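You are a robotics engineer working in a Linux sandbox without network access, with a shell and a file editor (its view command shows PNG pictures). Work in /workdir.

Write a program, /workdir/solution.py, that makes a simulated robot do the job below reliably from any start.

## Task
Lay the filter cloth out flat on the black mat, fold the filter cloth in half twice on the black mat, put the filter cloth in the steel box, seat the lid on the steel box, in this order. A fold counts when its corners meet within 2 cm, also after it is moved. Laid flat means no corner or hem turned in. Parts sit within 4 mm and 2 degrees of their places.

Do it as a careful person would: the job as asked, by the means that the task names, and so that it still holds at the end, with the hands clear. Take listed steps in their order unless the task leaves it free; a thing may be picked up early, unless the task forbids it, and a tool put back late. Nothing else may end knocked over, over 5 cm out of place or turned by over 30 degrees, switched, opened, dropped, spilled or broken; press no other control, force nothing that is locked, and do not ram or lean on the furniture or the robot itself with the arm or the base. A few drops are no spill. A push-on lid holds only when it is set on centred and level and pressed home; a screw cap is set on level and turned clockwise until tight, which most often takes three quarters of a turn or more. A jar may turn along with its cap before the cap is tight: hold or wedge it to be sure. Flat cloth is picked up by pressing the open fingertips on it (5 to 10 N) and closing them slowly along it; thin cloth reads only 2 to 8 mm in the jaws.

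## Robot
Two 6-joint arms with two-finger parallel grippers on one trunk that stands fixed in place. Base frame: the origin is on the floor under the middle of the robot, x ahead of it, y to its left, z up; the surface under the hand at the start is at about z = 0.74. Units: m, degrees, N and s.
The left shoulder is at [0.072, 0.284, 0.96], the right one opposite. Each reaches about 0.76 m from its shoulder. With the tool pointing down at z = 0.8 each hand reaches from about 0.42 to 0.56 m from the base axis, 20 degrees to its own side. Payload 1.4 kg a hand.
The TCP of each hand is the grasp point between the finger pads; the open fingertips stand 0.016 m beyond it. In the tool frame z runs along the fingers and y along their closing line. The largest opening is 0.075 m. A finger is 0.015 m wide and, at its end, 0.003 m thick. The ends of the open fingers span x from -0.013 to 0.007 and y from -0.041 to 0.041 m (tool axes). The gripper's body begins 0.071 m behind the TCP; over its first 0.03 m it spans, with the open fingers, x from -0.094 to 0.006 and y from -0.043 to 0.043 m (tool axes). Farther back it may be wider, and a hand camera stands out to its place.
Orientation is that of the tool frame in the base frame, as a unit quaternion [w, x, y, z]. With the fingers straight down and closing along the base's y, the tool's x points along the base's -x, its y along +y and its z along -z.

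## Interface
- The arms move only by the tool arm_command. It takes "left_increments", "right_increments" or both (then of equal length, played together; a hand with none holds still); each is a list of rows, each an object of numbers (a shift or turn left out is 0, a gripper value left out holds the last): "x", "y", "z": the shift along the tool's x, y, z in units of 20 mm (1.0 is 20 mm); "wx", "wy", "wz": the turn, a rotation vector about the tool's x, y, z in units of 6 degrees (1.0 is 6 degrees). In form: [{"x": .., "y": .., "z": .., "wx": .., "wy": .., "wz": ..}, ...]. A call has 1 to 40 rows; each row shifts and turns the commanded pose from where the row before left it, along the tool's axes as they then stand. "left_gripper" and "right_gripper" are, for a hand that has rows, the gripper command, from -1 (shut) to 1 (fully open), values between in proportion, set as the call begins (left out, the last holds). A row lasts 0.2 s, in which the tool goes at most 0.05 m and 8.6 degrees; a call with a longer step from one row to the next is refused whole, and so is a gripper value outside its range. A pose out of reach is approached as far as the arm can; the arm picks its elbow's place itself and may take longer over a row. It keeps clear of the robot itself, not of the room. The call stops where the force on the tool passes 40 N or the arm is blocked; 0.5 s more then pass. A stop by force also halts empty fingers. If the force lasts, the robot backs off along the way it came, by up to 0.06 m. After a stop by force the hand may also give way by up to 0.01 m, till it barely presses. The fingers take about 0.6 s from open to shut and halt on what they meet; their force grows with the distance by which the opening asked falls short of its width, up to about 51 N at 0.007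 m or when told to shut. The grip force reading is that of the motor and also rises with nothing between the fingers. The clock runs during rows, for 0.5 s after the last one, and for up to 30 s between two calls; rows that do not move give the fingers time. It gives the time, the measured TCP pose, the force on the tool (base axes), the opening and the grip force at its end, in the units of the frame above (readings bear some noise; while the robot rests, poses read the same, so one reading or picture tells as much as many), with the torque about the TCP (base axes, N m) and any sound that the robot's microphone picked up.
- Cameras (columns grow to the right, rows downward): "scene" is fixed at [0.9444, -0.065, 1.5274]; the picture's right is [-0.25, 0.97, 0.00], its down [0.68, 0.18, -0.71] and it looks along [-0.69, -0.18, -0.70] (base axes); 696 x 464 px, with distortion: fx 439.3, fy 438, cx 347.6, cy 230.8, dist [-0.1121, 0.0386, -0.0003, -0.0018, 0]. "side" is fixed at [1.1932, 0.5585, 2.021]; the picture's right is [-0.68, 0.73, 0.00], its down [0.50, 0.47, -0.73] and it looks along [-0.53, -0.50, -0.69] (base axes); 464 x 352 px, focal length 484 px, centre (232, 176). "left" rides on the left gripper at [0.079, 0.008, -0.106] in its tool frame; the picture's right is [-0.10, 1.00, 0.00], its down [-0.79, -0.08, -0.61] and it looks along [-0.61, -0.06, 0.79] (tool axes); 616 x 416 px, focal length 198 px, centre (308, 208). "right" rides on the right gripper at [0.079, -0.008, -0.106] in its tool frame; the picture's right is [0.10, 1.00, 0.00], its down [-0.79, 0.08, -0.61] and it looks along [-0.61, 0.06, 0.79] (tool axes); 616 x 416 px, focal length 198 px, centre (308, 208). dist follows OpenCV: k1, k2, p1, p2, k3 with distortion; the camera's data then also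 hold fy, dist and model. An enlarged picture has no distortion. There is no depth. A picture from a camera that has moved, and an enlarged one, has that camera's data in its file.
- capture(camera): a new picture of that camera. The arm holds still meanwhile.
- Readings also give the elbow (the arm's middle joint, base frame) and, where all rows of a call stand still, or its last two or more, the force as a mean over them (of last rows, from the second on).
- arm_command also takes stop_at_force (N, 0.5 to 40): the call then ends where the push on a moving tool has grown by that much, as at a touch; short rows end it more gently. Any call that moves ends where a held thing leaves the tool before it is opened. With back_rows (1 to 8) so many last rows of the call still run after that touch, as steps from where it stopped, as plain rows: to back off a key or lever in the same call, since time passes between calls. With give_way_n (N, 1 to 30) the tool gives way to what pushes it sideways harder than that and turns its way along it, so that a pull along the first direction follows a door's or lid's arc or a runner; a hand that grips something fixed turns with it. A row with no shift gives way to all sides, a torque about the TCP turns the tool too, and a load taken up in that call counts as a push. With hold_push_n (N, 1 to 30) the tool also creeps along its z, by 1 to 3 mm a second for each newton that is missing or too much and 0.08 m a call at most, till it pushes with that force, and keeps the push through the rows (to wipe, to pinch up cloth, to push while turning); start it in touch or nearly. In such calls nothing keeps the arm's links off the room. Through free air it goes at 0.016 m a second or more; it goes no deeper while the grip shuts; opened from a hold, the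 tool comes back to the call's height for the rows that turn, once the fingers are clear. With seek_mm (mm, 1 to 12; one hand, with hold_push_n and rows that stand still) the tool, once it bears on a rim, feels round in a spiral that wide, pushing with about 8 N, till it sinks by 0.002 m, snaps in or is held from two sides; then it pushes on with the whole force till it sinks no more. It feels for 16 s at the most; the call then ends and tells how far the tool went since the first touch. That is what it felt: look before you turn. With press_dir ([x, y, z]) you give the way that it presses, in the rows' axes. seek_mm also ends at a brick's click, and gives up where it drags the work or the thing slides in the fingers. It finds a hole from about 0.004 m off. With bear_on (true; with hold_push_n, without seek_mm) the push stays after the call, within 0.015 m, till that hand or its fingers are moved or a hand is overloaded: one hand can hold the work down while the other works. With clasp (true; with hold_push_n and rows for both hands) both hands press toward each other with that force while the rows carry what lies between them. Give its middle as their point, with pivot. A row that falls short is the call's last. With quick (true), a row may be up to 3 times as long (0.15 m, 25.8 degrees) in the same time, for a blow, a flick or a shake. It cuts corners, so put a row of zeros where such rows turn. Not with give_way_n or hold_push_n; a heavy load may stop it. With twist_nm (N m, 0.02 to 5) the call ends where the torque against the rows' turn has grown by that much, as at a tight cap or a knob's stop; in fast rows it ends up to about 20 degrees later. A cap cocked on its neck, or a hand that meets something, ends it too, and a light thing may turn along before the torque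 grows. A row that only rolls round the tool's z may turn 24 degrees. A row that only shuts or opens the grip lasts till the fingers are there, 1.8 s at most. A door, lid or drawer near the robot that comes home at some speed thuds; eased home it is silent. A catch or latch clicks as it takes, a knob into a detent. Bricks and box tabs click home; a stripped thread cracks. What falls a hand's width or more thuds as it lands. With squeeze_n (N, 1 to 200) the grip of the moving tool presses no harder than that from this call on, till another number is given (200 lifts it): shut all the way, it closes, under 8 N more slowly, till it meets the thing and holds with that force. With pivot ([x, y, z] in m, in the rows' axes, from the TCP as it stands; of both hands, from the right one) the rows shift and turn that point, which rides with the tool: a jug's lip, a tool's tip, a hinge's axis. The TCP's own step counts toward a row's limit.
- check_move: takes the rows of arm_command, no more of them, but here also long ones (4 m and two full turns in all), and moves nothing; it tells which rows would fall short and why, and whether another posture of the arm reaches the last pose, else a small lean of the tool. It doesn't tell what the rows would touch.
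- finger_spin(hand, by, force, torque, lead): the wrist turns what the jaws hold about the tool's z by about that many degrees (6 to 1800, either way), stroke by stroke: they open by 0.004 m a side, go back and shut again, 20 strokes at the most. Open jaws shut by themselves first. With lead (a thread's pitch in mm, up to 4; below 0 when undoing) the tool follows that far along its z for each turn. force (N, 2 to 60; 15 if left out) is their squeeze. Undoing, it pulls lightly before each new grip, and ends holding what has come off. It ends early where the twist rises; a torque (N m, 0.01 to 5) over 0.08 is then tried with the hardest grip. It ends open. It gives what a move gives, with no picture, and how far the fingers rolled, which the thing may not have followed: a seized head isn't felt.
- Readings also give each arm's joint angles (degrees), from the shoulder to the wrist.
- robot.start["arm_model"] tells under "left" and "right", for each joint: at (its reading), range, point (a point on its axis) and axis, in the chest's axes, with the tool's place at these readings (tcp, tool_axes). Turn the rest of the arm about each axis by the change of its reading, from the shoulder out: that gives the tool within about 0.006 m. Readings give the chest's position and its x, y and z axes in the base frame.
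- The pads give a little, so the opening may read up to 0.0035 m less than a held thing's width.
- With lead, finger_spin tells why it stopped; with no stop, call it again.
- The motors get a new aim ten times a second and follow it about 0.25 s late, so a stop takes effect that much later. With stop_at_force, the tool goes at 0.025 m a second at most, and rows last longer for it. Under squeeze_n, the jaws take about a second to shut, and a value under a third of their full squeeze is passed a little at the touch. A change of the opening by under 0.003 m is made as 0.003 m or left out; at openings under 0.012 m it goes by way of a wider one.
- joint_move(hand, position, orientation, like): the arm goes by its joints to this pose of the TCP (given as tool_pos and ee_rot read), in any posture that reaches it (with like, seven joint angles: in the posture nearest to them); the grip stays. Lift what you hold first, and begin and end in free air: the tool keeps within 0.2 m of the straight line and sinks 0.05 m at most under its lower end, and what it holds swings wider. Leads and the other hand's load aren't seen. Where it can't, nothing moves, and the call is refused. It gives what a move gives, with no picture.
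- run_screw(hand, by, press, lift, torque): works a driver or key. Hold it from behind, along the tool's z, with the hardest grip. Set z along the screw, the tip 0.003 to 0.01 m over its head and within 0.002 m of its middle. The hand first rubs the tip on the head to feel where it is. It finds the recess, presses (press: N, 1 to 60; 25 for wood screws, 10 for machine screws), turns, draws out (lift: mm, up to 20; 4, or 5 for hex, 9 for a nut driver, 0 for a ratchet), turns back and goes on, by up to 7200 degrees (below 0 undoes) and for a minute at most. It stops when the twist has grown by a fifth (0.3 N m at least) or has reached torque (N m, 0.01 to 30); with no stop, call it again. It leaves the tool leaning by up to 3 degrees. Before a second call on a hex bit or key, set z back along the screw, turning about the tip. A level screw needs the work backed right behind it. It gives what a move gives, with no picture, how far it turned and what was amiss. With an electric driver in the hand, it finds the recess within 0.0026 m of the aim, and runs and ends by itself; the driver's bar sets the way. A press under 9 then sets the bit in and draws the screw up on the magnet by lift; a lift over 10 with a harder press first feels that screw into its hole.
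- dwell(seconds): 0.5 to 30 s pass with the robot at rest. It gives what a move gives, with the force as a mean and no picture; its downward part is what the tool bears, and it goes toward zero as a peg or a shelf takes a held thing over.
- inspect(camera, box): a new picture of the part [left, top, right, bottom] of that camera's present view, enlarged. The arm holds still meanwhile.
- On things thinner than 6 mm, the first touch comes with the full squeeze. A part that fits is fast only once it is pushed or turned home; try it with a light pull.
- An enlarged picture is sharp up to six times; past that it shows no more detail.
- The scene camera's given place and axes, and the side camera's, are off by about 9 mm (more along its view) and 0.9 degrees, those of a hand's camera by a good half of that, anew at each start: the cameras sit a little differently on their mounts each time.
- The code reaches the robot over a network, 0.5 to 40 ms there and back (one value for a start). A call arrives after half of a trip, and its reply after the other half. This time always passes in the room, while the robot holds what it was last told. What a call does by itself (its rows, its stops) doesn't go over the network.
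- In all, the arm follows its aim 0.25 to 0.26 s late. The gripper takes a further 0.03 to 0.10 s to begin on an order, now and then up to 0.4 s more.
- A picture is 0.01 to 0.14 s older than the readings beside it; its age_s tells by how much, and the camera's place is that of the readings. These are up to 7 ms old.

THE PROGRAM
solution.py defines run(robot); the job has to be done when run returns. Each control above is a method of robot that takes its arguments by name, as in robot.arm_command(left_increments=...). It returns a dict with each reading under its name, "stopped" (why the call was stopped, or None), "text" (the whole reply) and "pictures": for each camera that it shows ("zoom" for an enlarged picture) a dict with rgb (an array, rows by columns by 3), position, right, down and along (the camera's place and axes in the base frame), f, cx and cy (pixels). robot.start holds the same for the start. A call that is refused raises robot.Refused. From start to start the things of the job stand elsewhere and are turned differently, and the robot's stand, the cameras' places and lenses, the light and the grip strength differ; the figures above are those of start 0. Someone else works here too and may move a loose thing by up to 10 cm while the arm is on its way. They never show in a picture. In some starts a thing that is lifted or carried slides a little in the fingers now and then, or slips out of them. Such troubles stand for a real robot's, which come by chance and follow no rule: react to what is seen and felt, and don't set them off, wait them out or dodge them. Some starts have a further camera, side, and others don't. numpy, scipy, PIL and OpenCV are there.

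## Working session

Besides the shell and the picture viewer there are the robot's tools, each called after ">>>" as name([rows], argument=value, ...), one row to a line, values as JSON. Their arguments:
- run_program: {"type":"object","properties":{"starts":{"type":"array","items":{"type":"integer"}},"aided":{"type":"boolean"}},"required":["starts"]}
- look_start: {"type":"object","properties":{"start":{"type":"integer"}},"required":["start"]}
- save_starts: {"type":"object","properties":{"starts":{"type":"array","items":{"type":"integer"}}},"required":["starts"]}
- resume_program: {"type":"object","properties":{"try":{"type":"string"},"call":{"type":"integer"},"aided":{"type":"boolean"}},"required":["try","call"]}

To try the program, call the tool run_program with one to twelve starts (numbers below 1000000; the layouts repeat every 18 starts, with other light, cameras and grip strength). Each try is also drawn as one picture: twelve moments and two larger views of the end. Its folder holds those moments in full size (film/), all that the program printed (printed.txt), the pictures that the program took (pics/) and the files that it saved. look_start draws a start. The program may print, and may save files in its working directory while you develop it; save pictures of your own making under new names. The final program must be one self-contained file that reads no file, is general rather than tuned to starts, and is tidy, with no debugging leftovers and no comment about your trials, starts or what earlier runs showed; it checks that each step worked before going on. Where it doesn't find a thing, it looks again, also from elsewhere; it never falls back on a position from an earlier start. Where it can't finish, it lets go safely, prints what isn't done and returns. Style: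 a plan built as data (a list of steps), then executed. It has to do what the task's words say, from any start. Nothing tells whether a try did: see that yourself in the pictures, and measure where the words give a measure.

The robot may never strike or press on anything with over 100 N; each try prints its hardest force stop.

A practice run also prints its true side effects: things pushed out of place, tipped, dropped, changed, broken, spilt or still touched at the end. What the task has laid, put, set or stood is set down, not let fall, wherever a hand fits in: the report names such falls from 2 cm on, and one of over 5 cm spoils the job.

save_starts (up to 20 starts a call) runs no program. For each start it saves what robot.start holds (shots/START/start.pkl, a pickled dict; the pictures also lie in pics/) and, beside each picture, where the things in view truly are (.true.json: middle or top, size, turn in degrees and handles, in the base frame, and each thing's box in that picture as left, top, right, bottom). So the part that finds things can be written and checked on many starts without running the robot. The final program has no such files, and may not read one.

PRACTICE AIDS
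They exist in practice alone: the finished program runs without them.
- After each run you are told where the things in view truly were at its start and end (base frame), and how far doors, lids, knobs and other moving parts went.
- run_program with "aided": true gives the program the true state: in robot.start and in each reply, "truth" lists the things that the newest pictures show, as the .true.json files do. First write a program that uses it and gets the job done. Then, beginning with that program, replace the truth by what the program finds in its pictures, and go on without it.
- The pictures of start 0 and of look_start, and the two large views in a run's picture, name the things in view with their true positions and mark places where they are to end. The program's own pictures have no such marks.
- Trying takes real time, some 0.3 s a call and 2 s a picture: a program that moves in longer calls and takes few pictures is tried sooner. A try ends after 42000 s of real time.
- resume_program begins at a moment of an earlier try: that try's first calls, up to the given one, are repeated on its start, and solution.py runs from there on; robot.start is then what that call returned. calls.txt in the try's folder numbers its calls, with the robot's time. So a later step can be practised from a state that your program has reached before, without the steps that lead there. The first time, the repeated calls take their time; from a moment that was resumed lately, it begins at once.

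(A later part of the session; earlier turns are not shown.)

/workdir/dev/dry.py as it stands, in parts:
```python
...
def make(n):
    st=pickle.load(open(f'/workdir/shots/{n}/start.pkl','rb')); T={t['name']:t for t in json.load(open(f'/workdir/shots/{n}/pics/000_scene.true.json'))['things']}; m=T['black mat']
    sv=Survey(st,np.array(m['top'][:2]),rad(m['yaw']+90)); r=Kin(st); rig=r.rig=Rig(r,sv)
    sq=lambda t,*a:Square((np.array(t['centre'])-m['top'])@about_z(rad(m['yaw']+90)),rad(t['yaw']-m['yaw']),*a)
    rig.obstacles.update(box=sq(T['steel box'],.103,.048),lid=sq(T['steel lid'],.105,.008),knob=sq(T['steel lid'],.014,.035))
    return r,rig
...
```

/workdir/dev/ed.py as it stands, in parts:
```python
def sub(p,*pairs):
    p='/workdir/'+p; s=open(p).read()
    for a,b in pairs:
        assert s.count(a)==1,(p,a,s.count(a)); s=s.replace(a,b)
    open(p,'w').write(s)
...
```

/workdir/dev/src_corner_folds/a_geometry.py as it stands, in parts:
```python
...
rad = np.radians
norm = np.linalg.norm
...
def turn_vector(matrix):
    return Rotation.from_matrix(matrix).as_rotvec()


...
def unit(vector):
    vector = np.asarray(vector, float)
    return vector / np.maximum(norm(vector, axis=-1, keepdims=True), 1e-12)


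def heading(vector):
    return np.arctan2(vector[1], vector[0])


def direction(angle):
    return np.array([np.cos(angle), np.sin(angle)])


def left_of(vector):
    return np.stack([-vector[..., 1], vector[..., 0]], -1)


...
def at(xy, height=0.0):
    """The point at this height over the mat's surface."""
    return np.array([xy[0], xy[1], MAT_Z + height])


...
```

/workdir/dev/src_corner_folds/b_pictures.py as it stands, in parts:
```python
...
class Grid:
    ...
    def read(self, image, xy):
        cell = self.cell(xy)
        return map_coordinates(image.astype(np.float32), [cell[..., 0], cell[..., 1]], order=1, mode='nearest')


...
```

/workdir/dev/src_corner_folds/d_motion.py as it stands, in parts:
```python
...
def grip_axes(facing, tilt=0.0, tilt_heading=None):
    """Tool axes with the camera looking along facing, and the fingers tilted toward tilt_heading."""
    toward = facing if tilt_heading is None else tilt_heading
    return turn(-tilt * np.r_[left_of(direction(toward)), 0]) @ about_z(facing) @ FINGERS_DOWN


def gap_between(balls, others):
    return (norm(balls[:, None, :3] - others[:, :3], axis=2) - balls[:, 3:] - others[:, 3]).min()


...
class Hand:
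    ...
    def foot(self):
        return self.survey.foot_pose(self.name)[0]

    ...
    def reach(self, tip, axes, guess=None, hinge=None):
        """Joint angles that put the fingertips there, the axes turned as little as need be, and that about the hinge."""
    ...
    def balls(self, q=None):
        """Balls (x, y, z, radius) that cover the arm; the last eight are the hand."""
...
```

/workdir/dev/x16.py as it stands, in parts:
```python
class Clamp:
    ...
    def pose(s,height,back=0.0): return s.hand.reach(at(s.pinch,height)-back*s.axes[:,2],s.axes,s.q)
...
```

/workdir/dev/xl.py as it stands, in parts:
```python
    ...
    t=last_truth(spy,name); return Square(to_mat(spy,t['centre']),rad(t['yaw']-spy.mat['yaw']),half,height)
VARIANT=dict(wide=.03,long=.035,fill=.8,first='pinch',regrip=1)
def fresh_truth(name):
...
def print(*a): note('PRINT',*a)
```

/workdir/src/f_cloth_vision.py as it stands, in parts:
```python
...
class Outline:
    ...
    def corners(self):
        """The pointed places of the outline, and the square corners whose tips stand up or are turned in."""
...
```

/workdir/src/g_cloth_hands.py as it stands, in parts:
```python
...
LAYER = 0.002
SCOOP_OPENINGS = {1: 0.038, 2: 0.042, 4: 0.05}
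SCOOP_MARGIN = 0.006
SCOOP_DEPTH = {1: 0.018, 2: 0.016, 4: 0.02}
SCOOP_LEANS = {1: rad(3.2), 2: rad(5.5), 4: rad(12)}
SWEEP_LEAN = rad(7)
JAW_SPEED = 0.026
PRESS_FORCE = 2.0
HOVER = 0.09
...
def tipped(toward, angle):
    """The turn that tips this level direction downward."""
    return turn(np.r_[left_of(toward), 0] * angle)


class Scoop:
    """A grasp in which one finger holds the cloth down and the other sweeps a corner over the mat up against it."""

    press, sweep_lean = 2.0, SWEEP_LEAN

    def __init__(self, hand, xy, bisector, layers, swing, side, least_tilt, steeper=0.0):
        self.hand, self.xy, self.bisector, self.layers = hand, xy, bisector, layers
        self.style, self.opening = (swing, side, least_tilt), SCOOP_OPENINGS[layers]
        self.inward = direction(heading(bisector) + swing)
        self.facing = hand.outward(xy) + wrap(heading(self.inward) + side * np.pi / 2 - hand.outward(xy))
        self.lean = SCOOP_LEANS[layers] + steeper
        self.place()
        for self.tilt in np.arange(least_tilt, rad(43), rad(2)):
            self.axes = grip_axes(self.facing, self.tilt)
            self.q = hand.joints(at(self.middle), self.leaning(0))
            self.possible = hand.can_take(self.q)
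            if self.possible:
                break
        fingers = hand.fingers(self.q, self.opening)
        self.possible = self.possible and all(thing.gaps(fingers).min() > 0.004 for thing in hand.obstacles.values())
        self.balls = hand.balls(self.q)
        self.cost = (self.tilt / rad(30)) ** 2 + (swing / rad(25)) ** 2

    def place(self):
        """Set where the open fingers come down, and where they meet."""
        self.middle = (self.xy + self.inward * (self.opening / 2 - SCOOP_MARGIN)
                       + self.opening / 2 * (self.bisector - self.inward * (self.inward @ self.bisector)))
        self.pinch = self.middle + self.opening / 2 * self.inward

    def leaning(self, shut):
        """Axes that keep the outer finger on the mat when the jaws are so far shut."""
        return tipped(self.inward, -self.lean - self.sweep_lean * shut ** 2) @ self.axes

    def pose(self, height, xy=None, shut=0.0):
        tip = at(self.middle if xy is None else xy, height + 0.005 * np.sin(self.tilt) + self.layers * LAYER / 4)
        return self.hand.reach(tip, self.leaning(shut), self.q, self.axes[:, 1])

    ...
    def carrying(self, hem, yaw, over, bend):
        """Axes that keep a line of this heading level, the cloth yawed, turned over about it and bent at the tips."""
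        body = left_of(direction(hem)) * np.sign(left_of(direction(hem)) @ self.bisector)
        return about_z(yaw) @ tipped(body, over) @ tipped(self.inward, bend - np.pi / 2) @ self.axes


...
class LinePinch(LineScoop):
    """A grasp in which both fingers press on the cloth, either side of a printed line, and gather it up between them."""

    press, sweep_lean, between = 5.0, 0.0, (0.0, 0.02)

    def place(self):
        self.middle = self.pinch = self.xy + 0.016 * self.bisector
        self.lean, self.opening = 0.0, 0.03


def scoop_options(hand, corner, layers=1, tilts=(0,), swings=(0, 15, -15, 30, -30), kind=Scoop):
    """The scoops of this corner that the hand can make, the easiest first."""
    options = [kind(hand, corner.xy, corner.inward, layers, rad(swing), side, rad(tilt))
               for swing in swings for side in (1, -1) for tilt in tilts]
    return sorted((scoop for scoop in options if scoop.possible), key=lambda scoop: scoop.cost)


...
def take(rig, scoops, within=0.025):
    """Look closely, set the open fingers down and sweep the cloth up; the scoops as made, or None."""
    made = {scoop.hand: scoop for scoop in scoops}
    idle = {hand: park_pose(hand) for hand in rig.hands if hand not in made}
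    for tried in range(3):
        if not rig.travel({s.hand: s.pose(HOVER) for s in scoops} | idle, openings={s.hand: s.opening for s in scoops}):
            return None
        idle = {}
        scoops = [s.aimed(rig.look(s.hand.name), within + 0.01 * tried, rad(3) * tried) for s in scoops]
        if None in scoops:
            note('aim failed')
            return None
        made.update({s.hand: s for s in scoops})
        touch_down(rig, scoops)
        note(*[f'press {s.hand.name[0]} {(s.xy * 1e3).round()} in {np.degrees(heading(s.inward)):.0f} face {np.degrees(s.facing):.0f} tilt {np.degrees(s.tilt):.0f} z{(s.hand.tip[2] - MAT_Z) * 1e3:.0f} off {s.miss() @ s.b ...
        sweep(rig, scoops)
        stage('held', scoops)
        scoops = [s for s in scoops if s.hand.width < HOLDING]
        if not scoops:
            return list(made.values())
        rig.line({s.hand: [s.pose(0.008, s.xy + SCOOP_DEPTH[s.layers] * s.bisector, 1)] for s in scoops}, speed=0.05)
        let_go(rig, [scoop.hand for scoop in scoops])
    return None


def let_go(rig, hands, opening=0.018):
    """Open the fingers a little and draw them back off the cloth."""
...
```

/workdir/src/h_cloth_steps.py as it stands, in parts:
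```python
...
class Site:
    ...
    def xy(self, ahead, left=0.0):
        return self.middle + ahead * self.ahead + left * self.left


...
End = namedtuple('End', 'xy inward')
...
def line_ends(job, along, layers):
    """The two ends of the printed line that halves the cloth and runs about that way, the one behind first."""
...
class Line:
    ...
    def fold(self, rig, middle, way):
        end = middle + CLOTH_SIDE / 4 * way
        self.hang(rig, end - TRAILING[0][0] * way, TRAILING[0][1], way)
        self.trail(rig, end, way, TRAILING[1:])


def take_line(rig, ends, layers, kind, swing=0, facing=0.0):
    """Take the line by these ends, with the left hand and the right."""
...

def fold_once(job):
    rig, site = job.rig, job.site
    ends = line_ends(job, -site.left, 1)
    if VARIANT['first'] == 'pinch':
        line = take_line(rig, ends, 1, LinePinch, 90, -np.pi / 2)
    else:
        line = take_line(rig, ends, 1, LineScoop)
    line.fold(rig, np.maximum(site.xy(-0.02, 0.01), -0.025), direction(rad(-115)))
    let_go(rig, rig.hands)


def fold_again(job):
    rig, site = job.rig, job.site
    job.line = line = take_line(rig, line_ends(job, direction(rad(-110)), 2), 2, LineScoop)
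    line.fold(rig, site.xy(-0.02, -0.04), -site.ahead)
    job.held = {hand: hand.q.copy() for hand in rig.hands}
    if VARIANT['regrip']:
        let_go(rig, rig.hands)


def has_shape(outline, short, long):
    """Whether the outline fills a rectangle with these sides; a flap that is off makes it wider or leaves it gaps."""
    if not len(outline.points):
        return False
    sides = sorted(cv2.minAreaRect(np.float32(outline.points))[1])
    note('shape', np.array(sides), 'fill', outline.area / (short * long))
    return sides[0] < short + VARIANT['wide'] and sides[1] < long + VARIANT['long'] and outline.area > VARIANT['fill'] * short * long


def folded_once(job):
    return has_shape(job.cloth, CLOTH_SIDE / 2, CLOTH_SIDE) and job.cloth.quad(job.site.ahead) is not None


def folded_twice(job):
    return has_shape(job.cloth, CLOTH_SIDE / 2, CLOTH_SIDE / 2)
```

```bash
cd /workdir && cp -r src dev/src_hang_f2 && cat dev/ed.py dev/dry.py dev/x13.py; sed -n 1,60p src/j_lid.py | head -80; grep -n "BOX_" src/f_steel_vision.py | head
```

```text
def sub(p,*pairs):
    p='/workdir/'+p; s=open(p).read()
    for a,b in pairs:
        assert s.count(a)==1,(p,a,s.count(a)); s=s.replace(a,b)
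    open(p,'w').write(s)
def between(p,a,b,new):
    p='/workdir/'+p; s=open(p).read(); i=s.index(a); j=s.index(b,i+1) if b else len(s)
    open(p,'w').write(s[:i]+new+s[j:])
# dry.py layout.. : kinematic dry run of the cloth steps with scripted outlines
exec(open('/workdir/dev/load.py').read())
VERB='-v' in sys.argv
def note(*a):
    if VERB or a[0] in('fold plan','box plan','knob tilt','folded'): print('   ',*a)
def stage(*a): pass
stage_lid=stage_box=stage_things=stage
exec([l for l in open('/workdir/dev/xl.py') if l.startswith('VARIANT')][0])
_hl=open('/workdir/src/h_cloth_steps.py').read().replace('if norm(left.tip - right.tip) < span + 0.018:','if norm(left.tip - right.tip) > 0.29:'); exec(compile(_hl,'h','exec'))
class Kin:
    Refused=RuntimeError
    def __init__(s,start):
        s.start=start; s.t=0; s.least=.008; s.q={h:rad(np.array(start[h+'_joint angles'])[[0,1,3,4,5,6]]-[0,0,0,0,90,0])*JOINT_SIGNS[h] for h in HANDS}; s.c={h:q.copy() for h,q in s.q.items()}; s.w=dict.fromkeys(HANDS,.075); s.rig=None; s.worst={}
    def reply(s):
        r=dict(stopped=None,text='',time_s=s.t)
        for h in HANDS:
            r[h+'_joint angles']=np.insert(np.degrees(s.q[h]*JOINT_SIGNS[h])+[0,0,0,0,90,0],2,0); r[h+'_grip_width']=s.w[h]; r[h+'_wrist_force']=np.zeros(3)
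        return r
    def arm_command(s,**k):
        n=len(k.get('left_increments') or k['right_increments']); assert 0<n<=40; s.t+=.2*n+.5
        import inspect; who='/'.join([f.function for f in inspect.stack(0) if f.function not in('arm_command','command','play','line','<module>')][:2])
        for i in range(n):
            for h in HANDS:
                if h+'_increments' in k:
                    row=k[h+'_increments'][i]; tcp,A=chain(s.c[h])[3:]; d=.02*np.array([row[a] for a in 'xyz']); w=rad(6)*np.array([row[a] for a in('wx','wy','wz')]); assert norm(d)<=.05 and norm(w)<=rad(8.6)
                    s.c[h]=solve_chain(tcp+A@d,A@turn(w)); st=stiction(s.q[h]); s.q[h]=np.clip(s.q[h],s.c[h]-st,s.c[h]+st)
            if min(x.pose(s.q[x.name])[0][2] for x in s.rig.hands)<MAT_Z-.004: continue
            B=[x.balls(s.q[x.name]) for x in s.rig.hands]
            for key,v in [('arms',gap_between(*B))]+[('crowd'+x.name[0],-x.crowding(s.q[x.name]).max()) for x in s.rig.hands]+[(nm,min(t.gaps(b).min() for b in B)) for nm,t in s.rig.obstacles.items()]: s.worst[key]=min(s.worst.get(key,(9,'')),(v,who+(f' {[int(s.rig.obstacles[key].gaps(b).argmin()) for b in B]}' if key in s.rig.obstacles else f' {s.rig.hands[key[-1]=="r"].crowding(s.q[HANDS[key[-1]=="r"]]).argmax()}' if key[0]=='c' else '')+f' {np.degrees(s.q[HANDS[key!="crowdl"]]).round()}'))
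        for h in HANDS:
            if h+'_gripper' in k: s.w[h]=max((k[h+'_gripper']+1)/2*.075,s.least)
        return s.reply()
    def dwell(s,seconds): s.t+=seconds; return s.reply()
    def report(s,tag): print(f'  {tag} t={s.t:.0f}',{k:(round(float(v)*1e3),w) for k,(v,w) in s.worst.items() if v<(-.004 if k[0]=='c' else .012)}); s.worst={}
def poly(P):
    m=np.zeros(TABLE_GRID.xy.shape[:2],np.uint8); cv2.fillPoly(m,[np.int32(TABLE_GRID.cell(np.array(P))[:,::-1]*16)],1,shift=4); return Outline(m)
NOW=[None]
def cloth_outline(v): return NOW[0]
Rig.look=Rig.zoom=Rig.glance=lambda s,*a:None
def printed_line(views,xy,*a): return xy
Rig.fixed_views=lambda s,*a:[]
def make(n):
    st=pickle.load(open(f'/workdir/shots/{n}/start.pkl','rb')); T={t['name']:t for t in json.load(open(f'/workdir/shots/{n}/pics/000_scene.true.json'))['things']}; m=T['black mat']
    sv=Survey(st,np.array(m['top'][:2]),rad(m['yaw']+90)); r=Kin(st); rig=r.rig=Rig(r,sv)
    sq=lambda t,*a:Square((np.array(t['centre'])-m['top'])@about_z(rad(m['yaw']+90)),rad(t['yaw']-m['yaw']),*a)
    rig.obstacles.update(box=sq(T['steel box'],.103,.048),lid=sq(T['steel lid'],.105,.008),knob=sq(T['steel lid'],.014,.035))
    return r,rig
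def rect(site,a,b,c,d): return poly([site.xy(a,c),site.xy(b,c),site.xy(b,d),site.xy(a,d)])
Rig.close_views=lambda s,*a:[]
def fit_lid(v,l): return l
def fit_box(v,b): return b
def hide(v,l): return v
def rim_shows(*a): return False
Rig.look=Rig.zoom=Rig.glance=lambda s,*a:None
def _look(s,focus):
    s.rig.travel({hand: watch_pose(hand, focus) for hand in s.rig.hands}); s.cloth=NOW[0]; s.track([])
Job.look=_look
if __name__=='__main__':
  for n in [int(a) for a in sys.argv[1:] if a[0]!='-']:
    r,rig=make(n); job=Job(rig); site=job.site; h=.159; print(n,site.middle); t0=time.time(); job.box,job.lid=rig.obstacles['box'],rig.obstacles['lid']
    def go(f,o,tag,focus=MAT_FOCUS):
        if o is not None: job.cloth=NOW[0]=o
        try: f(job)
        except Failed as e: print('  FAILED',e)
        free_hands(job); job.look(focus); r.report(tag)
    job.look(MAT_FOCUS); r.report('start')
    if not lid_aside(job):
        r.least=.031; go(park_lid,None,'park'); job.lid=parking_place(job); job.look(MAT_FOCUS); r.least=.008; print('  aside',lid_aside(job))
    if '-s' in sys.argv:
      go(spread_cloth,poly([(-.07,.26),(-.2,.37),(-.08,.45),(.02,.36)]),'trail')
      job.misses=3; go(spread_cloth,poly(job.box.middle+np.array([(-.07,.07),(-.07,-.07),(.07,-.07),(.07,.07)])),'anywhere')
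      for tag,o in (('tri',poly([(-.13,.28),(-.13,-.15),(.09,.07)])),('sq',rect(site,-h,h,-h,h))): go(spread_cloth,o,tag)
    def laid(end,way,long):
        l=left_of(way)*long/2; return poly([end+l,end-l,end-l-way*h,end+l-way*h])
    _t=Line.trail
    def trail(s,rig,end,way,path):
        _t(s,rig,end,way,path); LAID[:]=[end,way]
        print('     lay way',round(np.degrees(heading(way))),'end',end,'tilts',[round(np.degrees(g.tilt)) for g in s.grips],'face',[round(np.degrees(g.facing)) for g in s.grips],'q',*[np.degrees(g.hand.q).round() for g in s.grips])
    Line.trail=trail; LAID=[]
    for VARIANT['first'],VARIANT['regrip'] in (('pinch',1),('scoop',2)):
        go(fold_once,rect(site,-h,h,-h,h),'fold1 '+VARIANT['first']); go(fold_again,laid(*LAID,2*h),'fold2')
        go(box_cloth,laid(*LAID,h),'box',STEEL_FOCUS)
    Line.trail=_t
    if '-l' in sys.argv:
      r.least=.031; go(seat_lid,None,'lid',STEEL_FOCUS); job.lid=Square(job.box.middle,job.box.yaw,LID_HALF,LID_ON_BOX); job.look(STEEL_FOCUS); print('  seated',seated(job)); r.report('check'); go(seat_lid,None,'relid',STEEL_FOCUS)
    print('  cpu',round(time.time()-t0))
def flat_truth(job):
    t=fresh_truth('filter cloth'); C=to_mat(SPY[0],t['own_corners']); D=np.sort([norm(C[i]-C[j]) for i in range(4) for j in range(i)])
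    note('flaw',float(flaw(job.cloth,job.site)))
    return t['lies_open']>=.97 and D[0]>.3 and job.cloth.quad(job.site.ahead) is not None
def attempt(job,name,act,focus,look=True):
    note('####',name,1); ok=True
    try: act(job)
    except (Failed,job.rig.robot.Refused) as e: print(f'{name}: {e}'); ok=False
    if look or not ok: free_hands(job); job.look(focus)
    return ok
def experiment(spy,rig,resumed):
    global TIME_LIMIT
    TIME_LIMIT=215
    n=layout(spy); k=[1,2,4,5,7,8,10,12,13,14,15,17,3,6,9,11,16,0].index(n)
    VARIANT.update(first=('scoop','pinch')[k%2],regrip=(1,1,0,2,1,0)[k//2%6]); note(n,VARIANT)
    learn_arms(rig); job=Job(rig)
    if execute(job,PLAN[:2]+(PLAN[2]._replace(check=flat_truth),)): return
    if not attempt(job,'fold the cloth in half',fold_once,MAT_FOCUS): return
    note('folded_once',folded_once(job))
    if not attempt(job,'fold the cloth in half again',fold_again,MAT_FOCUS,VARIANT['regrip']): return
    if VARIANT['regrip']: note('folded_twice',folded_twice(job))
    attempt(job,'put the cloth in the box',box_cloth,STEEL_FOCUS); note('boxed',boxed(job))


# ---------------------------------------------------------------- the lid

LID_WEIGHT = 4.0
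KNOB_BITE = 0.012
KNOB_WIDTHS = (0.024, 0.036)
CARRY_HEIGHT = LID_ON_BOX + 0.028
SEATING_SHY = 0.004


def overhead_pose(hand, square, quarter):
    """A pose from which the hand's camera looks down on the square; the gripper hides one side of it."""
    way = hand.outward(square.middle)
    facing = way + quarter * np.pi / 2 + wrap(square.yaw - way, np.pi / 2)
    axes = grip_axes(facing, rad(20), facing - rad(120) if quarter else way)
    camera = at(square.middle, square.height + 0.39)
    return hand.reach(camera + axes @ (TCP_TO_TIP - hand.survey.mount[hand.name][0]), axes)


def knob_joints(hand, lid, axes, back=0.0, rise=0.0):
    return hand.joints(at(lid.middle, lid.height + KNOB_MIDDLE + rise) + (KNOB_BITE - back) * axes[:, 2], axes)


def knob_axes(hand, lid, goals):
    """The most upright axes with which the hand holds the knob both here and at the goals."""
    for intrusion in (0.0, 0.006, 0.012):
        for tilt in rad(np.arange(0, 53, 2)):
            for swing in rad([0, 15, -15, 30, -30]):
                axes = grip_axes(hand.outward(lid.middle) + swing, tilt)
                poses = (knob_joints(hand, place, about_z(wrap(place.yaw - lid.yaw, np.pi / 2)) @ axes, rise=rise)
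                         for place in [lid] + goals for rise in (0.004, CARRY_HEIGHT - place.height))
                if all(hand.can_take(q, intrusion) for q in poses):
                    return axes
    raise Failed('the lid is out of reach')


class Carried:
    """The lid in a hand, as it was last seen."""

    def __init__(self, hand, lid):
        self.hand = hand
        self.fix(lid)

    def fix(self, lid):
        tip, axes = self.hand.pose()
        level = turn(np.r_[left_of(lid.slope), 0])
        self.lid = lid
        self.offset, self.axes = level @ (tip - at(lid.middle, lid.height)), level @ axes

    def joints(self, xy, height, yaw):
        turned = about_z(wrap(yaw - self.lid.yaw, np.pi / 2))
        return self.hand.joints(at(xy, height) + turned @ self.offset, turned @ self.axes)

    def expected(self):
        """Where the lid is now, if it has not slid."""
        tip, axes = self.hand.pose()
        turned = axes @ self.axes.T
        middle = tip - turned @ self.offset
        return Square(middle, self.lid.yaw + heading(turned[:, 0]), LID_HALF, middle[2] - MAT_Z, -turned[:2, 2])
5:BOX_HALF, BOX_RIM = 0.1015, 0.048
125:    return fit_square(views, Square(box.middle, box.yaw, BOX_HALF, BOX_RIM), rim_offset)
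147:    square, score = search_square(views, BOX_HALF, BOX_RIM, rad(np.arange(-45, 45, 3)), -2 * taken)
```

```bash
cd /workdir && cat > dev/an46.py <<'E'
import sys; sys.argv=['x']; __name__='m'
exec(open('/workdir/dev/dry.py').read())
for n in (1,5,2,10):
    r,rig=make(n); L,R=rig.hands; cy=-(L.foot[1]+R.foot[1])/2; fx=L.foot[0]
    hem=max(-.195,fx+.275); y0=max(-.17,-.2-cy); print('layout',n,'cx',round(.06-fx,3),'cy',round(cy,3),'hem',round(hem,3),'y0',round(y0,3))
    way=np.array([0,1.])
    for s,h,lean in ((.03,.0,0),(.03,.18,0),(.16,.115,10),(.2,.016,50),(.24,.07,35),(.3,.016,50)):
        best=[]
        for fyaw in (0,-20,20):
          qr=R.reach(at((hem+.145,y0+s),h),tipped(way,rad(lean))@grip_axes(rad(fyaw)),None,None); A=R.pose(qr)[1]
          row=[]
          for yaw in (0,-20,20):
            for tilt in range(0,50,5):
                q=L.reach(at((hem+.017,y0+s),h),tipped(way,rad(lean))@grip_axes(rad(yaw),rad(tilt)))
                if gap_between(L.balls(q),R.balls(qr))>.018: break
            B=L.pose(q)[1]; row.append(f'yaw{yaw}:t{tilt} z{B[:2,2].round(2)}')
          print(f'  s{s} h{h} lean{lean} fyaw{fyaw} far z{A[:,2].round(2)} face{np.degrees(heading(-A[:,0])):.0f} |',*row)
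E
python3 dev/an46.py
```

```text
layout 1 cx 0.43 cy -0.07 hem -0.095 y0 -0.13
  s0.03 h0.0 lean0 fyaw0 far z[ 0.  0. -1.] face0 | yaw0:t45 z[ 0.69 -0.  ] yaw-20:t45 z[ 0.64 -0.23] yaw20:t45 z[0.65 0.21]
  s0.03 h0.0 lean0 fyaw-20 far z[ 0.  0. -1.] face-20 | yaw0:t45 z[ 0.69 -0.  ] yaw-20:t45 z[ 0.64 -0.23] yaw20:t45 z[0.65 0.21]
  s0.03 h0.0 lean0 fyaw20 far z[ 0.  0. -1.] face20 | yaw0:t45 z[ 0.69 -0.  ] yaw-20:t45 z[ 0.64 -0.23] yaw20:t45 z[0.65 0.21]
  s0.03 h0.18 lean0 fyaw0 far z[ 0.07  0.02 -1.  ] face-0 | yaw0:t45 z[0.71 0.  ] yaw-20:t45 z[ 0.66 -0.24] yaw20:t45 z[0.72 0.1 ]
  s0.03 h0.18 lean0 fyaw-20 far z[ 0.05  0.02 -1.  ] face-20 | yaw0:t45 z[0.71 0.  ] yaw-20:t45 z[ 0.66 -0.24] yaw20:t45 z[0.72 0.1 ]
  s0.03 h0.18 lean0 fyaw20 far z[ 0.07  0.02 -1.  ] face20 | yaw0:t45 z[0.71 0.  ] yaw-20:t45 z[ 0.66 -0.24] yaw20:t45 z[0.72 0.1 ]
  s0.16 h0.115 lean10 fyaw0 far z[ 0.15 -0.08 -0.99] face0 | yaw0:t45 z[ 0.71 -0.12] yaw-20:t45 z[ 0.66 -0.36] yaw20:t45 z[0.66 0.12]
  s0.16 h0.115 lean10 fyaw-20 far z[ 0.13 -0.09 -0.99] face-20 | yaw0:t45 z[ 0.71 -0.12] yaw-20:t45 z[ 0.66 -0.36] yaw20:t45 z[0.66 0.12]
  s0.16 h0.115 lean10 fyaw20 far z[ 0.17 -0.06 -0.98] face21 | yaw0:t45 z[ 0.71 -0.12] yaw-20:t45 z[ 0.66 -0.36] yaw20:t45 z[0.66 0.12]
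  s0.2 h0.016 lean50 fyaw0 far z[ 0.56 -0.46 -0.69] face27 | yaw0:t45 z[ 0.7  -0.54] yaw-20:t45 z[ 0.58 -0.67] yaw20:t45 z[ 0.66 -0.39]
  s0.2 h0.016 lean50 fyaw-20 far z[ 0.44 -0.43 -0.79] face-6 | yaw0:t45 z[ 0.7  -0.54] yaw-20:t45 z[ 0.58 -0.67] yaw20:t45 z[ 0.66 -0.39]
  s0.2 h0.016 lean50 fyaw20 far z[ 0.57 -0.44 -0.69] face36 | yaw0:t45 z[ 0.7  -0.54] yaw-20:t45 z[ 0.58 -0.67] yaw20:t45 z[ 0.66 -0.39]
  s0.24 h0.07 lean35 fyaw0 far z[ 0.45 -0.21 -0.87] face2 | yaw0:t45 z[ 0.71 -0.41] yaw-20:t45 z[ 0.66 -0.6 ] yaw20:t45 z[ 0.66 -0.21]
  s0.24 h0.07 lean35 fyaw-20 far z[ 0.41 -0.24 -0.88] face-21 | yaw0:t45 z[ 0.71 -0.41] yaw-20:t45 z[ 0.66 -0.6 ] yaw20:t45 z[ 0.66 -0.21]
  s0.24 h0.07 lean35 fyaw20 far z[ 0.46 -0.16 -0.87] face30 | yaw0:t45 z[ 0.71 -0.41] yaw-20:t35 z[ 0.54 -0.63] yaw20:t45 z[ 0.66 -0.21]
  s0.3 h0.016 lean50 fyaw0 far z[ 0.59 -0.14 -0.79] face13 | yaw0:t45 z[ 0.67 -0.54] yaw-20:t45 z[ 0.58 -0.66] yaw20:t45 z[ 0.66 -0.39]
  s0.3 h0.016 lean50 fyaw-20 far z[ 0.64 -0.29 -0.71] face-31 | yaw0:t45 z[ 0.67 -0.54] yaw-20:t45 z[ 0.58 -0.66] yaw20:t45 z[ 0.66 -0.39]
  s0.3 h0.016 lean50 fyaw20 far z[ 0.71 -0.19 -0.68] face40 | yaw0:t45 z[ 0.67 -0.54] yaw-20:t45 z[ 0.58 -0.66] yaw20:t45 z[ 0.66 -0.39]
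layout 5 cx 0.48 cy -0.02 hem -0.145 y0 -0.17
  s0.03 h0.0 lean0 fyaw0 far z[ 0.  0. -1.] face0 | yaw0:t45 z[ 0.69 -0.  ] yaw-20:t45 z[ 0.64 -0.23] yaw20:t45 z[0.64 0.24]
  s0.03 h0.0 lean0 fyaw-20 far z[ 0.  0. -1.] face-20 | yaw0:t45 z[ 0.69 -0.  ] yaw-20:t45 z[ 0.64 -0.23] yaw20:t45 z[0.64 0.24]
  s0.03 h0.0 lean0 fyaw20 far z[ 0.  0. -1.] face20 | yaw0:t45 z[ 0.69 -0.  ] yaw-20:t45 z[ 0.64 -0.23] yaw20:t45 z[0.64 0.24]
  s0.03 h0.18 lean0 fyaw0 far z[ 0.08  0.02 -1.  ] face-0 | yaw0:t45 z[ 0.71 -0.  ] yaw-20:t45 z[ 0.66 -0.24] yaw20:t45 z[0.71 0.13]
  s0.03 h0.18 lean0 fyaw-20 far z[ 0.06  0.02 -1.  ] face-20 | yaw0:t45 z[ 0.71 -0.  ] yaw-20:t45 z[ 0.66 -0.24] yaw20:t45 z[0.71 0.13]
  s0.03 h0.18 lean0 fyaw20 far z[ 0.08  0.03 -1.  ] face20 | yaw0:t45 z[ 0.71 -0.  ] yaw-20:t45 z[ 0.66 -0.24] yaw20:t45 z[0.71 0.13]
  s0.16 h0.115 lean10 fyaw0 far z[ 0.17 -0.06 -0.98] face0 | yaw0:t45 z[ 0.71 -0.12] yaw-20:t45 z[ 0.66 -0.36] yaw20:t45 z[0.66 0.12]
  s0.16 h0.115 lean10 fyaw-20 far z[ 0.14 -0.08 -0.99] face-20 | yaw0:t45 z[ 0.71 -0.12] yaw-20:t45 z[ 0.66 -0.36] yaw20:t45 z[0.66 0.12]
  s0.16 h0.115 lean10 fyaw20 far z[ 0.19 -0.05 -0.98] face21 | yaw0:t45 z[ 0.71 -0.12] yaw-20:t45 z[ 0.66 -0.36] yaw20:t45 z[0.66 0.12]
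  s0.2 h0.016 lean50 fyaw0 far z[ 0.58 -0.44 -0.68] face28 | yaw0:t45 z[ 0.7  -0.54] yaw-20:t45 z[ 0.58 -0.66] yaw20:t45 z[ 0.66 -0.39]
  s0.2 h0.016 lean50 fyaw-20 far z[ 0.48 -0.42 -0.77] face-3 | yaw0:t45 z[ 0.7  -0.54] yaw-20:t45 z[ 0.58 -0.66] yaw20:t45 z[ 0.66 -0.39]
  s0.2 h0.016 lean50 fyaw20 far z[ 0.59 -0.42 -0.69] face37 | yaw0:t45 z[ 0.7  -0.54] yaw-20:t45 z[ 0.58 -0.66] yaw20:t45 z[ 0.66 -0.39]
  s0.24 h0.07 lean35 fyaw0 far z[ 0.46 -0.17 -0.87] face7 | yaw0:t45 z[ 0.71 -0.41] yaw-20:t45 z[ 0.66 -0.6 ] yaw20:t45 z[ 0.66 -0.21]
  s0.24 h0.07 lean35 fyaw-20 far z[ 0.43 -0.23 -0.87] face-22 | yaw0:t45 z[ 0.71 -0.41] yaw-20:t45 z[ 0.66 -0.6 ] yaw20:t45 z[ 0.66 -0.21]
  s0.24 h0.07 lean35 fyaw20 far z[ 0.47 -0.14 -0.87] face31 | yaw0:t45 z[ 0.71 -0.41] yaw-20:t35 z[ 0.54 -0.63] yaw20:t45 z[ 0.66 -0.21]
  s0.3 h0.016 lean50 fyaw0 far z[ 0.61 -0.12 -0.79] face9 | yaw0:t45 z[ 0.67 -0.54] yaw-20:t45 z[ 0.58 -0.66] yaw20:t45 z[ 0.66 -0.39]
  s0.3 h0.016 lean50 fyaw-20 far z[ 0.65 -0.27 -0.71] face-34 | yaw0:t45 z[ 0.67 -0.54] yaw-20:t45 z[ 0.58 -0.66] yaw20:t45 z[ 0.66 -0.39]
  s0.3 h0.016 lean50 fyaw20 far z[ 0.69 -0.15 -0.71] face36 | yaw0:t45 z[ 0.67 -0.54] yaw-20:t45 z[ 0.58 -0.66] yaw20:t45 z[ 0.66 -0.39]
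layout 2 cx 0.53 cy -0.07 hem -0.195 y0 -0.13
  s0.03 h0.0 lean0 fyaw0 far z[ 0.  0. -1.] face0 | yaw0:t45 z[ 0.69 -0.  ] yaw-20:t45 z[ 0.64 -0.23] yaw20:t45 z[0.65 0.21]
  s0.03 h0.0 lean0 fyaw-20 far z[ 0.  0. -1.] face-20 | yaw0:t45 z[ 0.69 -0.  ] yaw-20:t45 z[ 0.64 -0.23] yaw20:t45 z[0.65 0.21]
  s0.03 h0.0 lean0 fyaw20 far z[ 0.  0. -1.] face20 | yaw0:t45 z[ 0.69 -0.  ] yaw-20:t45 z[ 0.64 -0.23] yaw20:t45 z[0.65 0.21]
  s0.03 h0.18 lean0 fyaw0 far z[ 0.07  0.02 -1.  ] face-0 | yaw0:t45 z[0.71 0.  ] yaw-20:t45 z[ 0.66 -0.24] yaw20:t45 z[0.72 0.1 ]
  s0.03 h0.18 lean0 fyaw-20 far z[ 0.06  0.02 -1.  ] face-20 | yaw0:t45 z[0.71 0.  ] yaw-20:t45 z[ 0.66 -0.24] yaw20:t45 z[0.72 0.1 ]
  s0.03 h0.18 lean0 fyaw20 far z[ 0.07  0.02 -1.  ] face20 | yaw0:t45 z[0.71 0.  ] yaw-20:t45 z[ 0.66 -0.24] yaw20:t45 z[0.72 0.1 ]
  s0.16 h0.115 lean10 fyaw0 far z[ 0.15 -0.08 -0.99] face0 | yaw0:t45 z[ 0.71 -0.12] yaw-20:t45 z[ 0.66 -0.36] yaw20:t45 z[0.66 0.12]
  s0.16 h0.115 lean10 fyaw-20 far z[ 0.13 -0.09 -0.99] face-20 | yaw0:t45 z[ 0.71 -0.12] yaw-20:t45 z[ 0.66 -0.36] yaw20:t45 z[0.66 0.12]
  s0.16 h0.115 lean10 fyaw20 far z[ 0.17 -0.06 -0.98] face21 | yaw0:t45 z[ 0.71 -0.12] yaw-20:t45 z[ 0.66 -0.36] yaw20:t45 z[0.66 0.12]
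  s0.2 h0.016 lean50 fyaw0 far z[ 0.56 -0.46 -0.69] face27 | yaw0:t45 z[ 0.7  -0.54] yaw-20:t45 z[ 0.58 -0.66] yaw20:t45 z[ 0.66 -0.39]
  s0.2 h0.016 lean50 fyaw-20 far z[ 0.44 -0.43 -0.79] face-6 | yaw0:t45 z[ 0.7  -0.54] yaw-20:t45 z[ 0.58 -0.66] yaw20:t45 z[ 0.66 -0.39]
  s0.2 h0.016 lean50 fyaw20 far z[ 0.57 -0.44 -0.69] face36 | yaw0:t45 z[ 0.7  -0.54] yaw-20:t45 z[ 0.58 -0.66] yaw20:t45 z[ 0.66 -0.39]
  s0.24 h0.07 lean35 fyaw0 far z[ 0.45 -0.21 -0.87] face2 | yaw0:t45 z[ 0.71 -0.41] yaw-20:t45 z[ 0.66 -0.6 ] yaw20:t45 z[ 0.66 -0.21]
  s0.24 h0.07 lean35 fyaw-20 far z[ 0.41 -0.24 -0.88] face-21 | yaw0:t45 z[ 0.71 -0.41] yaw-20:t45 z[ 0.66 -0.6 ] yaw20:t45 z[ 0.66 -0.21]
  s0.24 h0.07 lean35 fyaw20 far z[ 0.46 -0.16 -0.87] face30 | yaw0:t45 z[ 0.71 -0.41] yaw-20:t35 z[ 0.54 -0.63] yaw20:t45 z[ 0.66 -0.21]
  s0.3 h0.016 lean50 fyaw0 far z[ 0.59 -0.14 -0.79] face13 | yaw0:t45 z[ 0.67 -0.54] yaw-20:t45 z[ 0.58 -0.66] yaw20:t45 z[ 0.66 -0.39]
  s0.3 h0.016 lean50 fyaw-20 far z[ 0.64 -0.29 -0.71] face-31 | yaw0:t45 z[ 0.67 -0.54] yaw-20:t45 z[ 0.58 -0.66] yaw20:t45 z[ 0.66 -0.39]
  s0.3 h0.016 lean50 fyaw20 far z[ 0.71 -0.19 -0.68] face41 | yaw0:t45 z[ 0.67 -0.54] yaw-20:t45 z[ 0.58 -0.66] yaw20:t45 z[ 0.66 -0.39]
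layout 10 cx 0.43 cy 0.03 hem -0.095 y0 -0.17
  s0.03 h0.0 lean0 fyaw0 far z[ 0.  0. -1.] face-0 | yaw0:t45 z[0.69 0.  ] yaw-20:t45 z[ 0.64 -0.23] yaw20:t45 z[0.65 0.21]
  s0.03 h0.0 lean0 fyaw-20 far z[ 0.  0. -1.] face-20 | yaw0:t45 z[0.69 0.  ] yaw-20:t45 z[ 0.64 -0.23] yaw20:t45 z[0.65 0.21]
  s0.03 h0.0 lean0 fyaw20 far z[ 0.  0. -1.] face20 | yaw0:t45 z[0.69 0.  ] yaw-20:t45 z[ 0.64 -0.23] yaw20:t45 z[0.65 0.21]
  s0.03 h0.18 lean0 fyaw0 far z[ 0.11  0.05 -0.99] face-0 | yaw0:t45 z[0.71 0.  ] yaw-20:t45 z[ 0.66 -0.24] yaw20:t45 z[0.66 0.24]
  s0.03 h0.18 lean0 fyaw-20 far z[ 0.09  0.04 -1.  ] face-21 | yaw0:t45 z[0.71 0.  ] yaw-20:t45 z[ 0.66 -0.24] yaw20:t45 z[0.66 0.24]
  s0.03 h0.18 lean0 fyaw20 far z[ 0.12  0.05 -0.99] face20 | yaw0:t45 z[0.71 0.  ] yaw-20:t45 z[ 0.66 -0.24] yaw20:t45 z[0.66 0.24]
  s0.16 h0.115 lean10 fyaw0 far z[ 0.22  0.05 -0.97] face-2 | yaw0:t45 z[ 0.71 -0.12] yaw-20:t45 z[ 0.66 -0.36] yaw20:t45 z[0.66 0.12]
  s0.16 h0.115 lean10 fyaw-20 far z[ 0.21 -0.01 -0.98] face-22 | yaw0:t45 z[ 0.71 -0.12] yaw-20:t45 z[ 0.66 -0.36] yaw20:t45 z[0.66 0.12]
  s0.16 h0.115 lean10 fyaw20 far z[ 0.29  0.   -0.96] face21 | yaw0:t45 z[ 0.71 -0.12] yaw-20:t45 z[ 0.66 -0.36] yaw20:t45 z[0.66 0.12]
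  s0.2 h0.016 lean50 fyaw0 far z[ 0.65 -0.33 -0.68] face18 | yaw0:t45 z[ 0.69 -0.53] yaw-20:t45 z[ 0.58 -0.66] yaw20:t45 z[ 0.66 -0.39]
  s0.2 h0.016 lean50 fyaw-20 far z[ 0.53 -0.29 -0.8 ] face-10 | yaw0:t45 z[ 0.69 -0.53] yaw-20:t45 z[ 0.58 -0.66] yaw20:t45 z[ 0.66 -0.39]
  s0.2 h0.016 lean50 fyaw20 far z[ 0.65 -0.28 -0.71] face42 | yaw0:t45 z[ 0.69 -0.53] yaw-20:t45 z[ 0.58 -0.66] yaw20:t45 z[ 0.66 -0.39]
  s0.24 h0.07 lean35 fyaw0 far z[ 0.57 -0.14 -0.81] face-8 | yaw0:t45 z[ 0.71 -0.41] yaw-20:t45 z[ 0.66 -0.6 ] yaw20:t45 z[ 0.66 -0.21]
  s0.24 h0.07 lean35 fyaw-20 far z[ 0.53 -0.14 -0.84] face-24 | yaw0:t45 z[ 0.71 -0.41] yaw-20:t45 z[ 0.66 -0.6 ] yaw20:t45 z[ 0.66 -0.21]
  s0.24 h0.07 lean35 fyaw20 far z[ 0.57 -0.04 -0.82] face35 | yaw0:t40 z[ 0.64 -0.44] yaw-20:t40 z[ 0.6  -0.62] yaw20:t45 z[ 0.66 -0.21]
  s0.3 h0.016 lean50 fyaw0 far z[ 0.66  0.02 -0.75] face4 | yaw0:t45 z[ 0.67 -0.55] yaw-20:t45 z[ 0.58 -0.66] yaw20:t45 z[ 0.66 -0.39]
  s0.3 h0.016 lean50 fyaw-20 far z[ 0.65 -0.02 -0.76] face-15 | yaw0:t45 z[ 0.67 -0.55] yaw-20:t45 z[ 0.58 -0.66] yaw20:t45 z[ 0.66 -0.39]
  s0.3 h0.016 lean50 fyaw20 far z[ 0.71 -0.   -0.71] face19 | yaw0:t45 z[ 0.67 -0.55] yaw-20:t45 z[ 0.58 -0.66] yaw20:t45 z[ 0.66 -0.39]
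```

```bash
cd /workdir && cat > dev/p1.py <<'E'
exec(open('/workdir/dev/ed.py').read())
sub('src/g_cloth_hands.py',
('''SCOOP_OPENINGS = {1: 0.038, 2: 0.042, 4: 0.05}
SCOOP_MARGIN = 0.006
SCOOP_DEPTH = {1: 0.018, 2: 0.016, 4: 0.02}
SCOOP_LEANS = {1: rad(3.2), 2: rad(5.5), 4: rad(12)}
SWEEP_LEAN = rad(7)
''','''SCOOP_OPENINGS = {1: 0.034, 2: 0.038, 4: 0.046}
SCOOP_STEPS = {1: 0.0013, 2: 0.003, 4: 0.006}
SCOOP_MARGIN = 0.006
SCOOP_DEPTH = 0.02
'''),
('''    press, sweep_lean = 2.0, SWEEP_LEAN

    def __init__(self, hand, xy, bisector, layers, swing, side, least_tilt, steeper=0.0):''','''    press = 3.0

    def __init__(self, hand, xy, bisector, layers, swing, side, least_tilt, steeper=1.0):'''),
('''        self.lean = SCOOP_LEANS[layers] + steeper
        self.place()
        for self.tilt in np.arange(least_tilt, rad(43), rad(2)):
''','''        self.step = SCOOP_STEPS[layers] * steeper
        for self.tilt in np.arange(least_tilt, rad(47), rad(2)):
            self.place()
'''),
('''        self.middle = (self.xy + self.inward * (self.opening / 2 - SCOOP_MARGIN)
''','''        heel = min(self.tilt / rad(12), 1) * 0.005 * direction(self.facing)
        self.middle = (self.xy + heel + self.inward * (self.opening / 2 - SCOOP_MARGIN)
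'''),
('''        """Axes that keep the outer finger on the mat when the jaws are so far shut."""
        return tipped(self.inward, -self.lean - self.sweep_lean * shut ** 2) @ self.axes
''','''        """Axes that keep the outer finger on the mat and the inner one on the cloth when the jaws are so far shut."""
        return tipped(self.inward, -self.step / max((1 - shut) * self.opening, 0.014)) @ self.axes
'''),
('0.005 * np.sin(self.tilt) + self.layers * LAYER / 4)','0.005 * np.sin(self.tilt) + self.step / 2)'),
('''    press, sweep_lean, between = 5.0, 0.0, (0.0, 0.02)
''','''    press, between = 7.0, (0.0, 0.02)
'''),
('''        self.middle = self.pinch = self.xy + 0.016 * self.bisector
        self.lean, self.opening = 0.0, 0.03
''','''        self.middle = self.pinch = self.xy + 0.018 * self.bisector
        self.step = 0.0
'''),
('within + 0.01 * tried, rad(3) * tried) for s in scoops]','within + 0.01 * tried, steeper * VARIANT[\'step\'](s)) for s in scoops]'),
('    for tried in range(3):\n        if not rig.travel','    for tried, steeper in enumerate((1.0, 1.4, 0.7)):\n        if not rig.travel'),
("F{s.hand.force[2]:.0f} |'","F{s.hand.force[2]:.0f} step {s.step * 1e3:.1f} |'"),
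('SCOOP_DEPTH[s.layers] * s.bisector','SCOOP_DEPTH * s.bisector'),
)
sub('dev/xl.py',("VARIANT=dict(wide=.03,long=.035,fill=.8,first='pinch',regrip=1)","VARIANT=dict(wide=.03,long=.035,fill=.8,step=lambda s:1.0)"))
between('src/h_cloth_steps.py','def fold_once(job):','def has_shape','''def fold_once(job):
    rig, site = job.rig, job.site
    line = take_line(rig, line_ends(job, -site.left, 1), 1, LinePinch, 90, -np.pi / 2)
    line.fold(rig, np.maximum(site.xy(-0.02, 0.01), -0.025), direction(rad(-115)))
    let_go(rig, rig.hands)


FOLD_ARC = ((0.03, 0.09), (0.11, 0.22), (0.3, 0.35), (0.5, 0.39), (0.68, 0.33), (0.83, 0.2), (0.95, 0.06), (1, 0))


def fold_route(scoop, other, goal, arc=FOLD_ARC):
    """Joint angles that carry a scooped corner over onto the goal, and how badly the arm manages that."""
    hand, hem = scoop.hand, scoop.hem(other.xy - scoop.xy)
    along = direction(hem)
    held = scoop.pinch - scoop.xy - 0.004 * scoop.inward
    start, end = scoop.xy + held, goal - held + 2 * (held @ along) * along
    route, strain = [scoop.q], 0.0
    for share, rise in arc:
        tip = at(start + share * (end - start), 0.015 + rise * norm(end - start))
        over = np.pi - 2 * np.arctan2(rise, share)
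        axes = scoop.carrying(hem, 0, over, np.pi / 2 - over * 135 / 180)
        route.append(hand.reach(tip, axes, route[-1], np.r_[along, 0]))
        place, actual = hand.pose(route[-1])
        strain = max(strain, norm(place - tip) / 0.002 + norm((axes.T - actual.T) @ np.r_[along, 0]) / 0.3)
    return route[1:], strain + norm(turn_vector(axes.T @ actual)) / rad(30)


def plan_fold(rig, corners, goals):
    """The cost and the scoops, by the left hand and the right, that best carry the corners onto the goals."""
    choices = []
    for hand, corner, other, goal in zip(rig.hands, corners, corners[::-1], goals):
        choices.append([])
        for scoop in scoop_options(hand, corner, 2, (0, 24), (0, 15, -15))[:6]:
            route, strain = fold_route(scoop, other, goal, FOLD_ARC[1::2])
            stops = np.array([scoop.pose(HOVER), scoop.q] + route)
            between = interp1d(range(len(stops)), stops, axis=0)(np.linspace(0, len(stops) - 1, 2 * len(stops) - 1))
            choices[-1].append((scoop.cost + strain, scoop, [hand.balls(q) for q in between]))
    plans = [(a + b + max(0.03 - min(map(gap_between, left_balls, right_balls)), 0) / 0.005, [s, t])
             for a, s, left_balls in choices[0] for b, t, right_balls in choices[1]]
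    return min(plans, key=lambda plan: plan[0], default=(np.inf, None))


def fold_again(job):
    pass


''')
E
python3 dev/p1.py && cat > dev/an47.py <<'E'
import sys; sys.argv=['x']; __name__='m'
exec(open('/workdir/dev/dry.py').read())
r,rig=make(5); L,R=rig.hands; cy=-(L.foot[1]+R.foot[1])/2; fx=L.foot[0]-.06
for nu in (0,12,24,36):
  for yc in (-.04,.0,.04):
    a=direction(rad(nu)); l=left_of(a); ext=.162*abs(a[0])+.081*abs(l[0]); c=np.array([fx+.315+ext,yc-cy])
    far=[End(c+.162*a+s*.081*l,unit(-a-s*l)) for s in(1,-1)]; near=[c-.162*a+s*.081*l for s in(1,-1)]
    cost,S=plan_fold(rig,far,near)
    if not S: print(nu,yc,'none'); continue
    Q=[fold_route(s,t,g) for s,t,g in zip(S,S[::-1],near)]
    print(nu,yc,'cost',round(cost,1),*[f'| tilt {np.degrees(s.tilt):.0f} swing {np.degrees(s.style[0]):.0f} face {np.degrees(s.facing):.0f} strain {q[1]:.1f} endz {s.hand.pose(q[0][-1])[1][:,2].round(2)}' for s,q in zip(S,Q)],'gaps',[round(gap_between(L.balls(p),R.balls(q))*1e3) for p,q in zip([S[0].q]+Q[0][0],[S[1].q]+Q[1][0])])
E
python3 dev/an47.py
```

```text
0 -0.04 cost 5.1 | tilt 36 swing 0 face -45 strain 0.1 endz [-0.01 -0.82 -0.57] | tilt 38 swing 15 face 60 strain 4.3 endz [ 0.05  0.74 -0.67] gaps [72, 109, 112, 115, 117, 117, 115, 115, 114]
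0 0.0 cost 2.9 | tilt 34 swing 0 face -45 strain 0.1 endz [ 0.02 -0.81 -0.59] | tilt 34 swing 0 face 45 strain 0.1 endz [ 0.02  0.81 -0.59] gaps [66, 108, 111, 115, 117, 117, 115, 113, 112]
0 0.04 cost 3.4 | tilt 38 swing -15 face -60 strain 0.0 endz [ 0.17 -0.81 -0.56] | tilt 36 swing 0 face 45 strain 0.1 endz [-0.01  0.82 -0.57] gaps [72, 109, 112, 115, 117, 117, 116, 114, 113]
12 -0.04 cost 7.8 | tilt 30 swing 0 face -33 strain 0.0 endz [ 0.24 -0.75 -0.61] | tilt 38 swing -15 face 42 strain 5.2 endz [-0.21  0.67 -0.72] gaps [67, 106, 110, 114, 115, 116, 115, 111, 108]
12 0.0 cost 12.1 | tilt 28 swing 0 face -33 strain 0.0 endz [ 0.27 -0.73 -0.62] | tilt 42 swing -15 face 42 strain 8.6 endz [ 0.16  0.89 -0.44] gaps [70, 106, 109, 114, 116, 116, 115, 113, 112]
12 0.04 none
24 -0.04 none
24 0.0 none
24 0.04 none
36 -0.04 none
36 0.0 none
36 0.04 none
```

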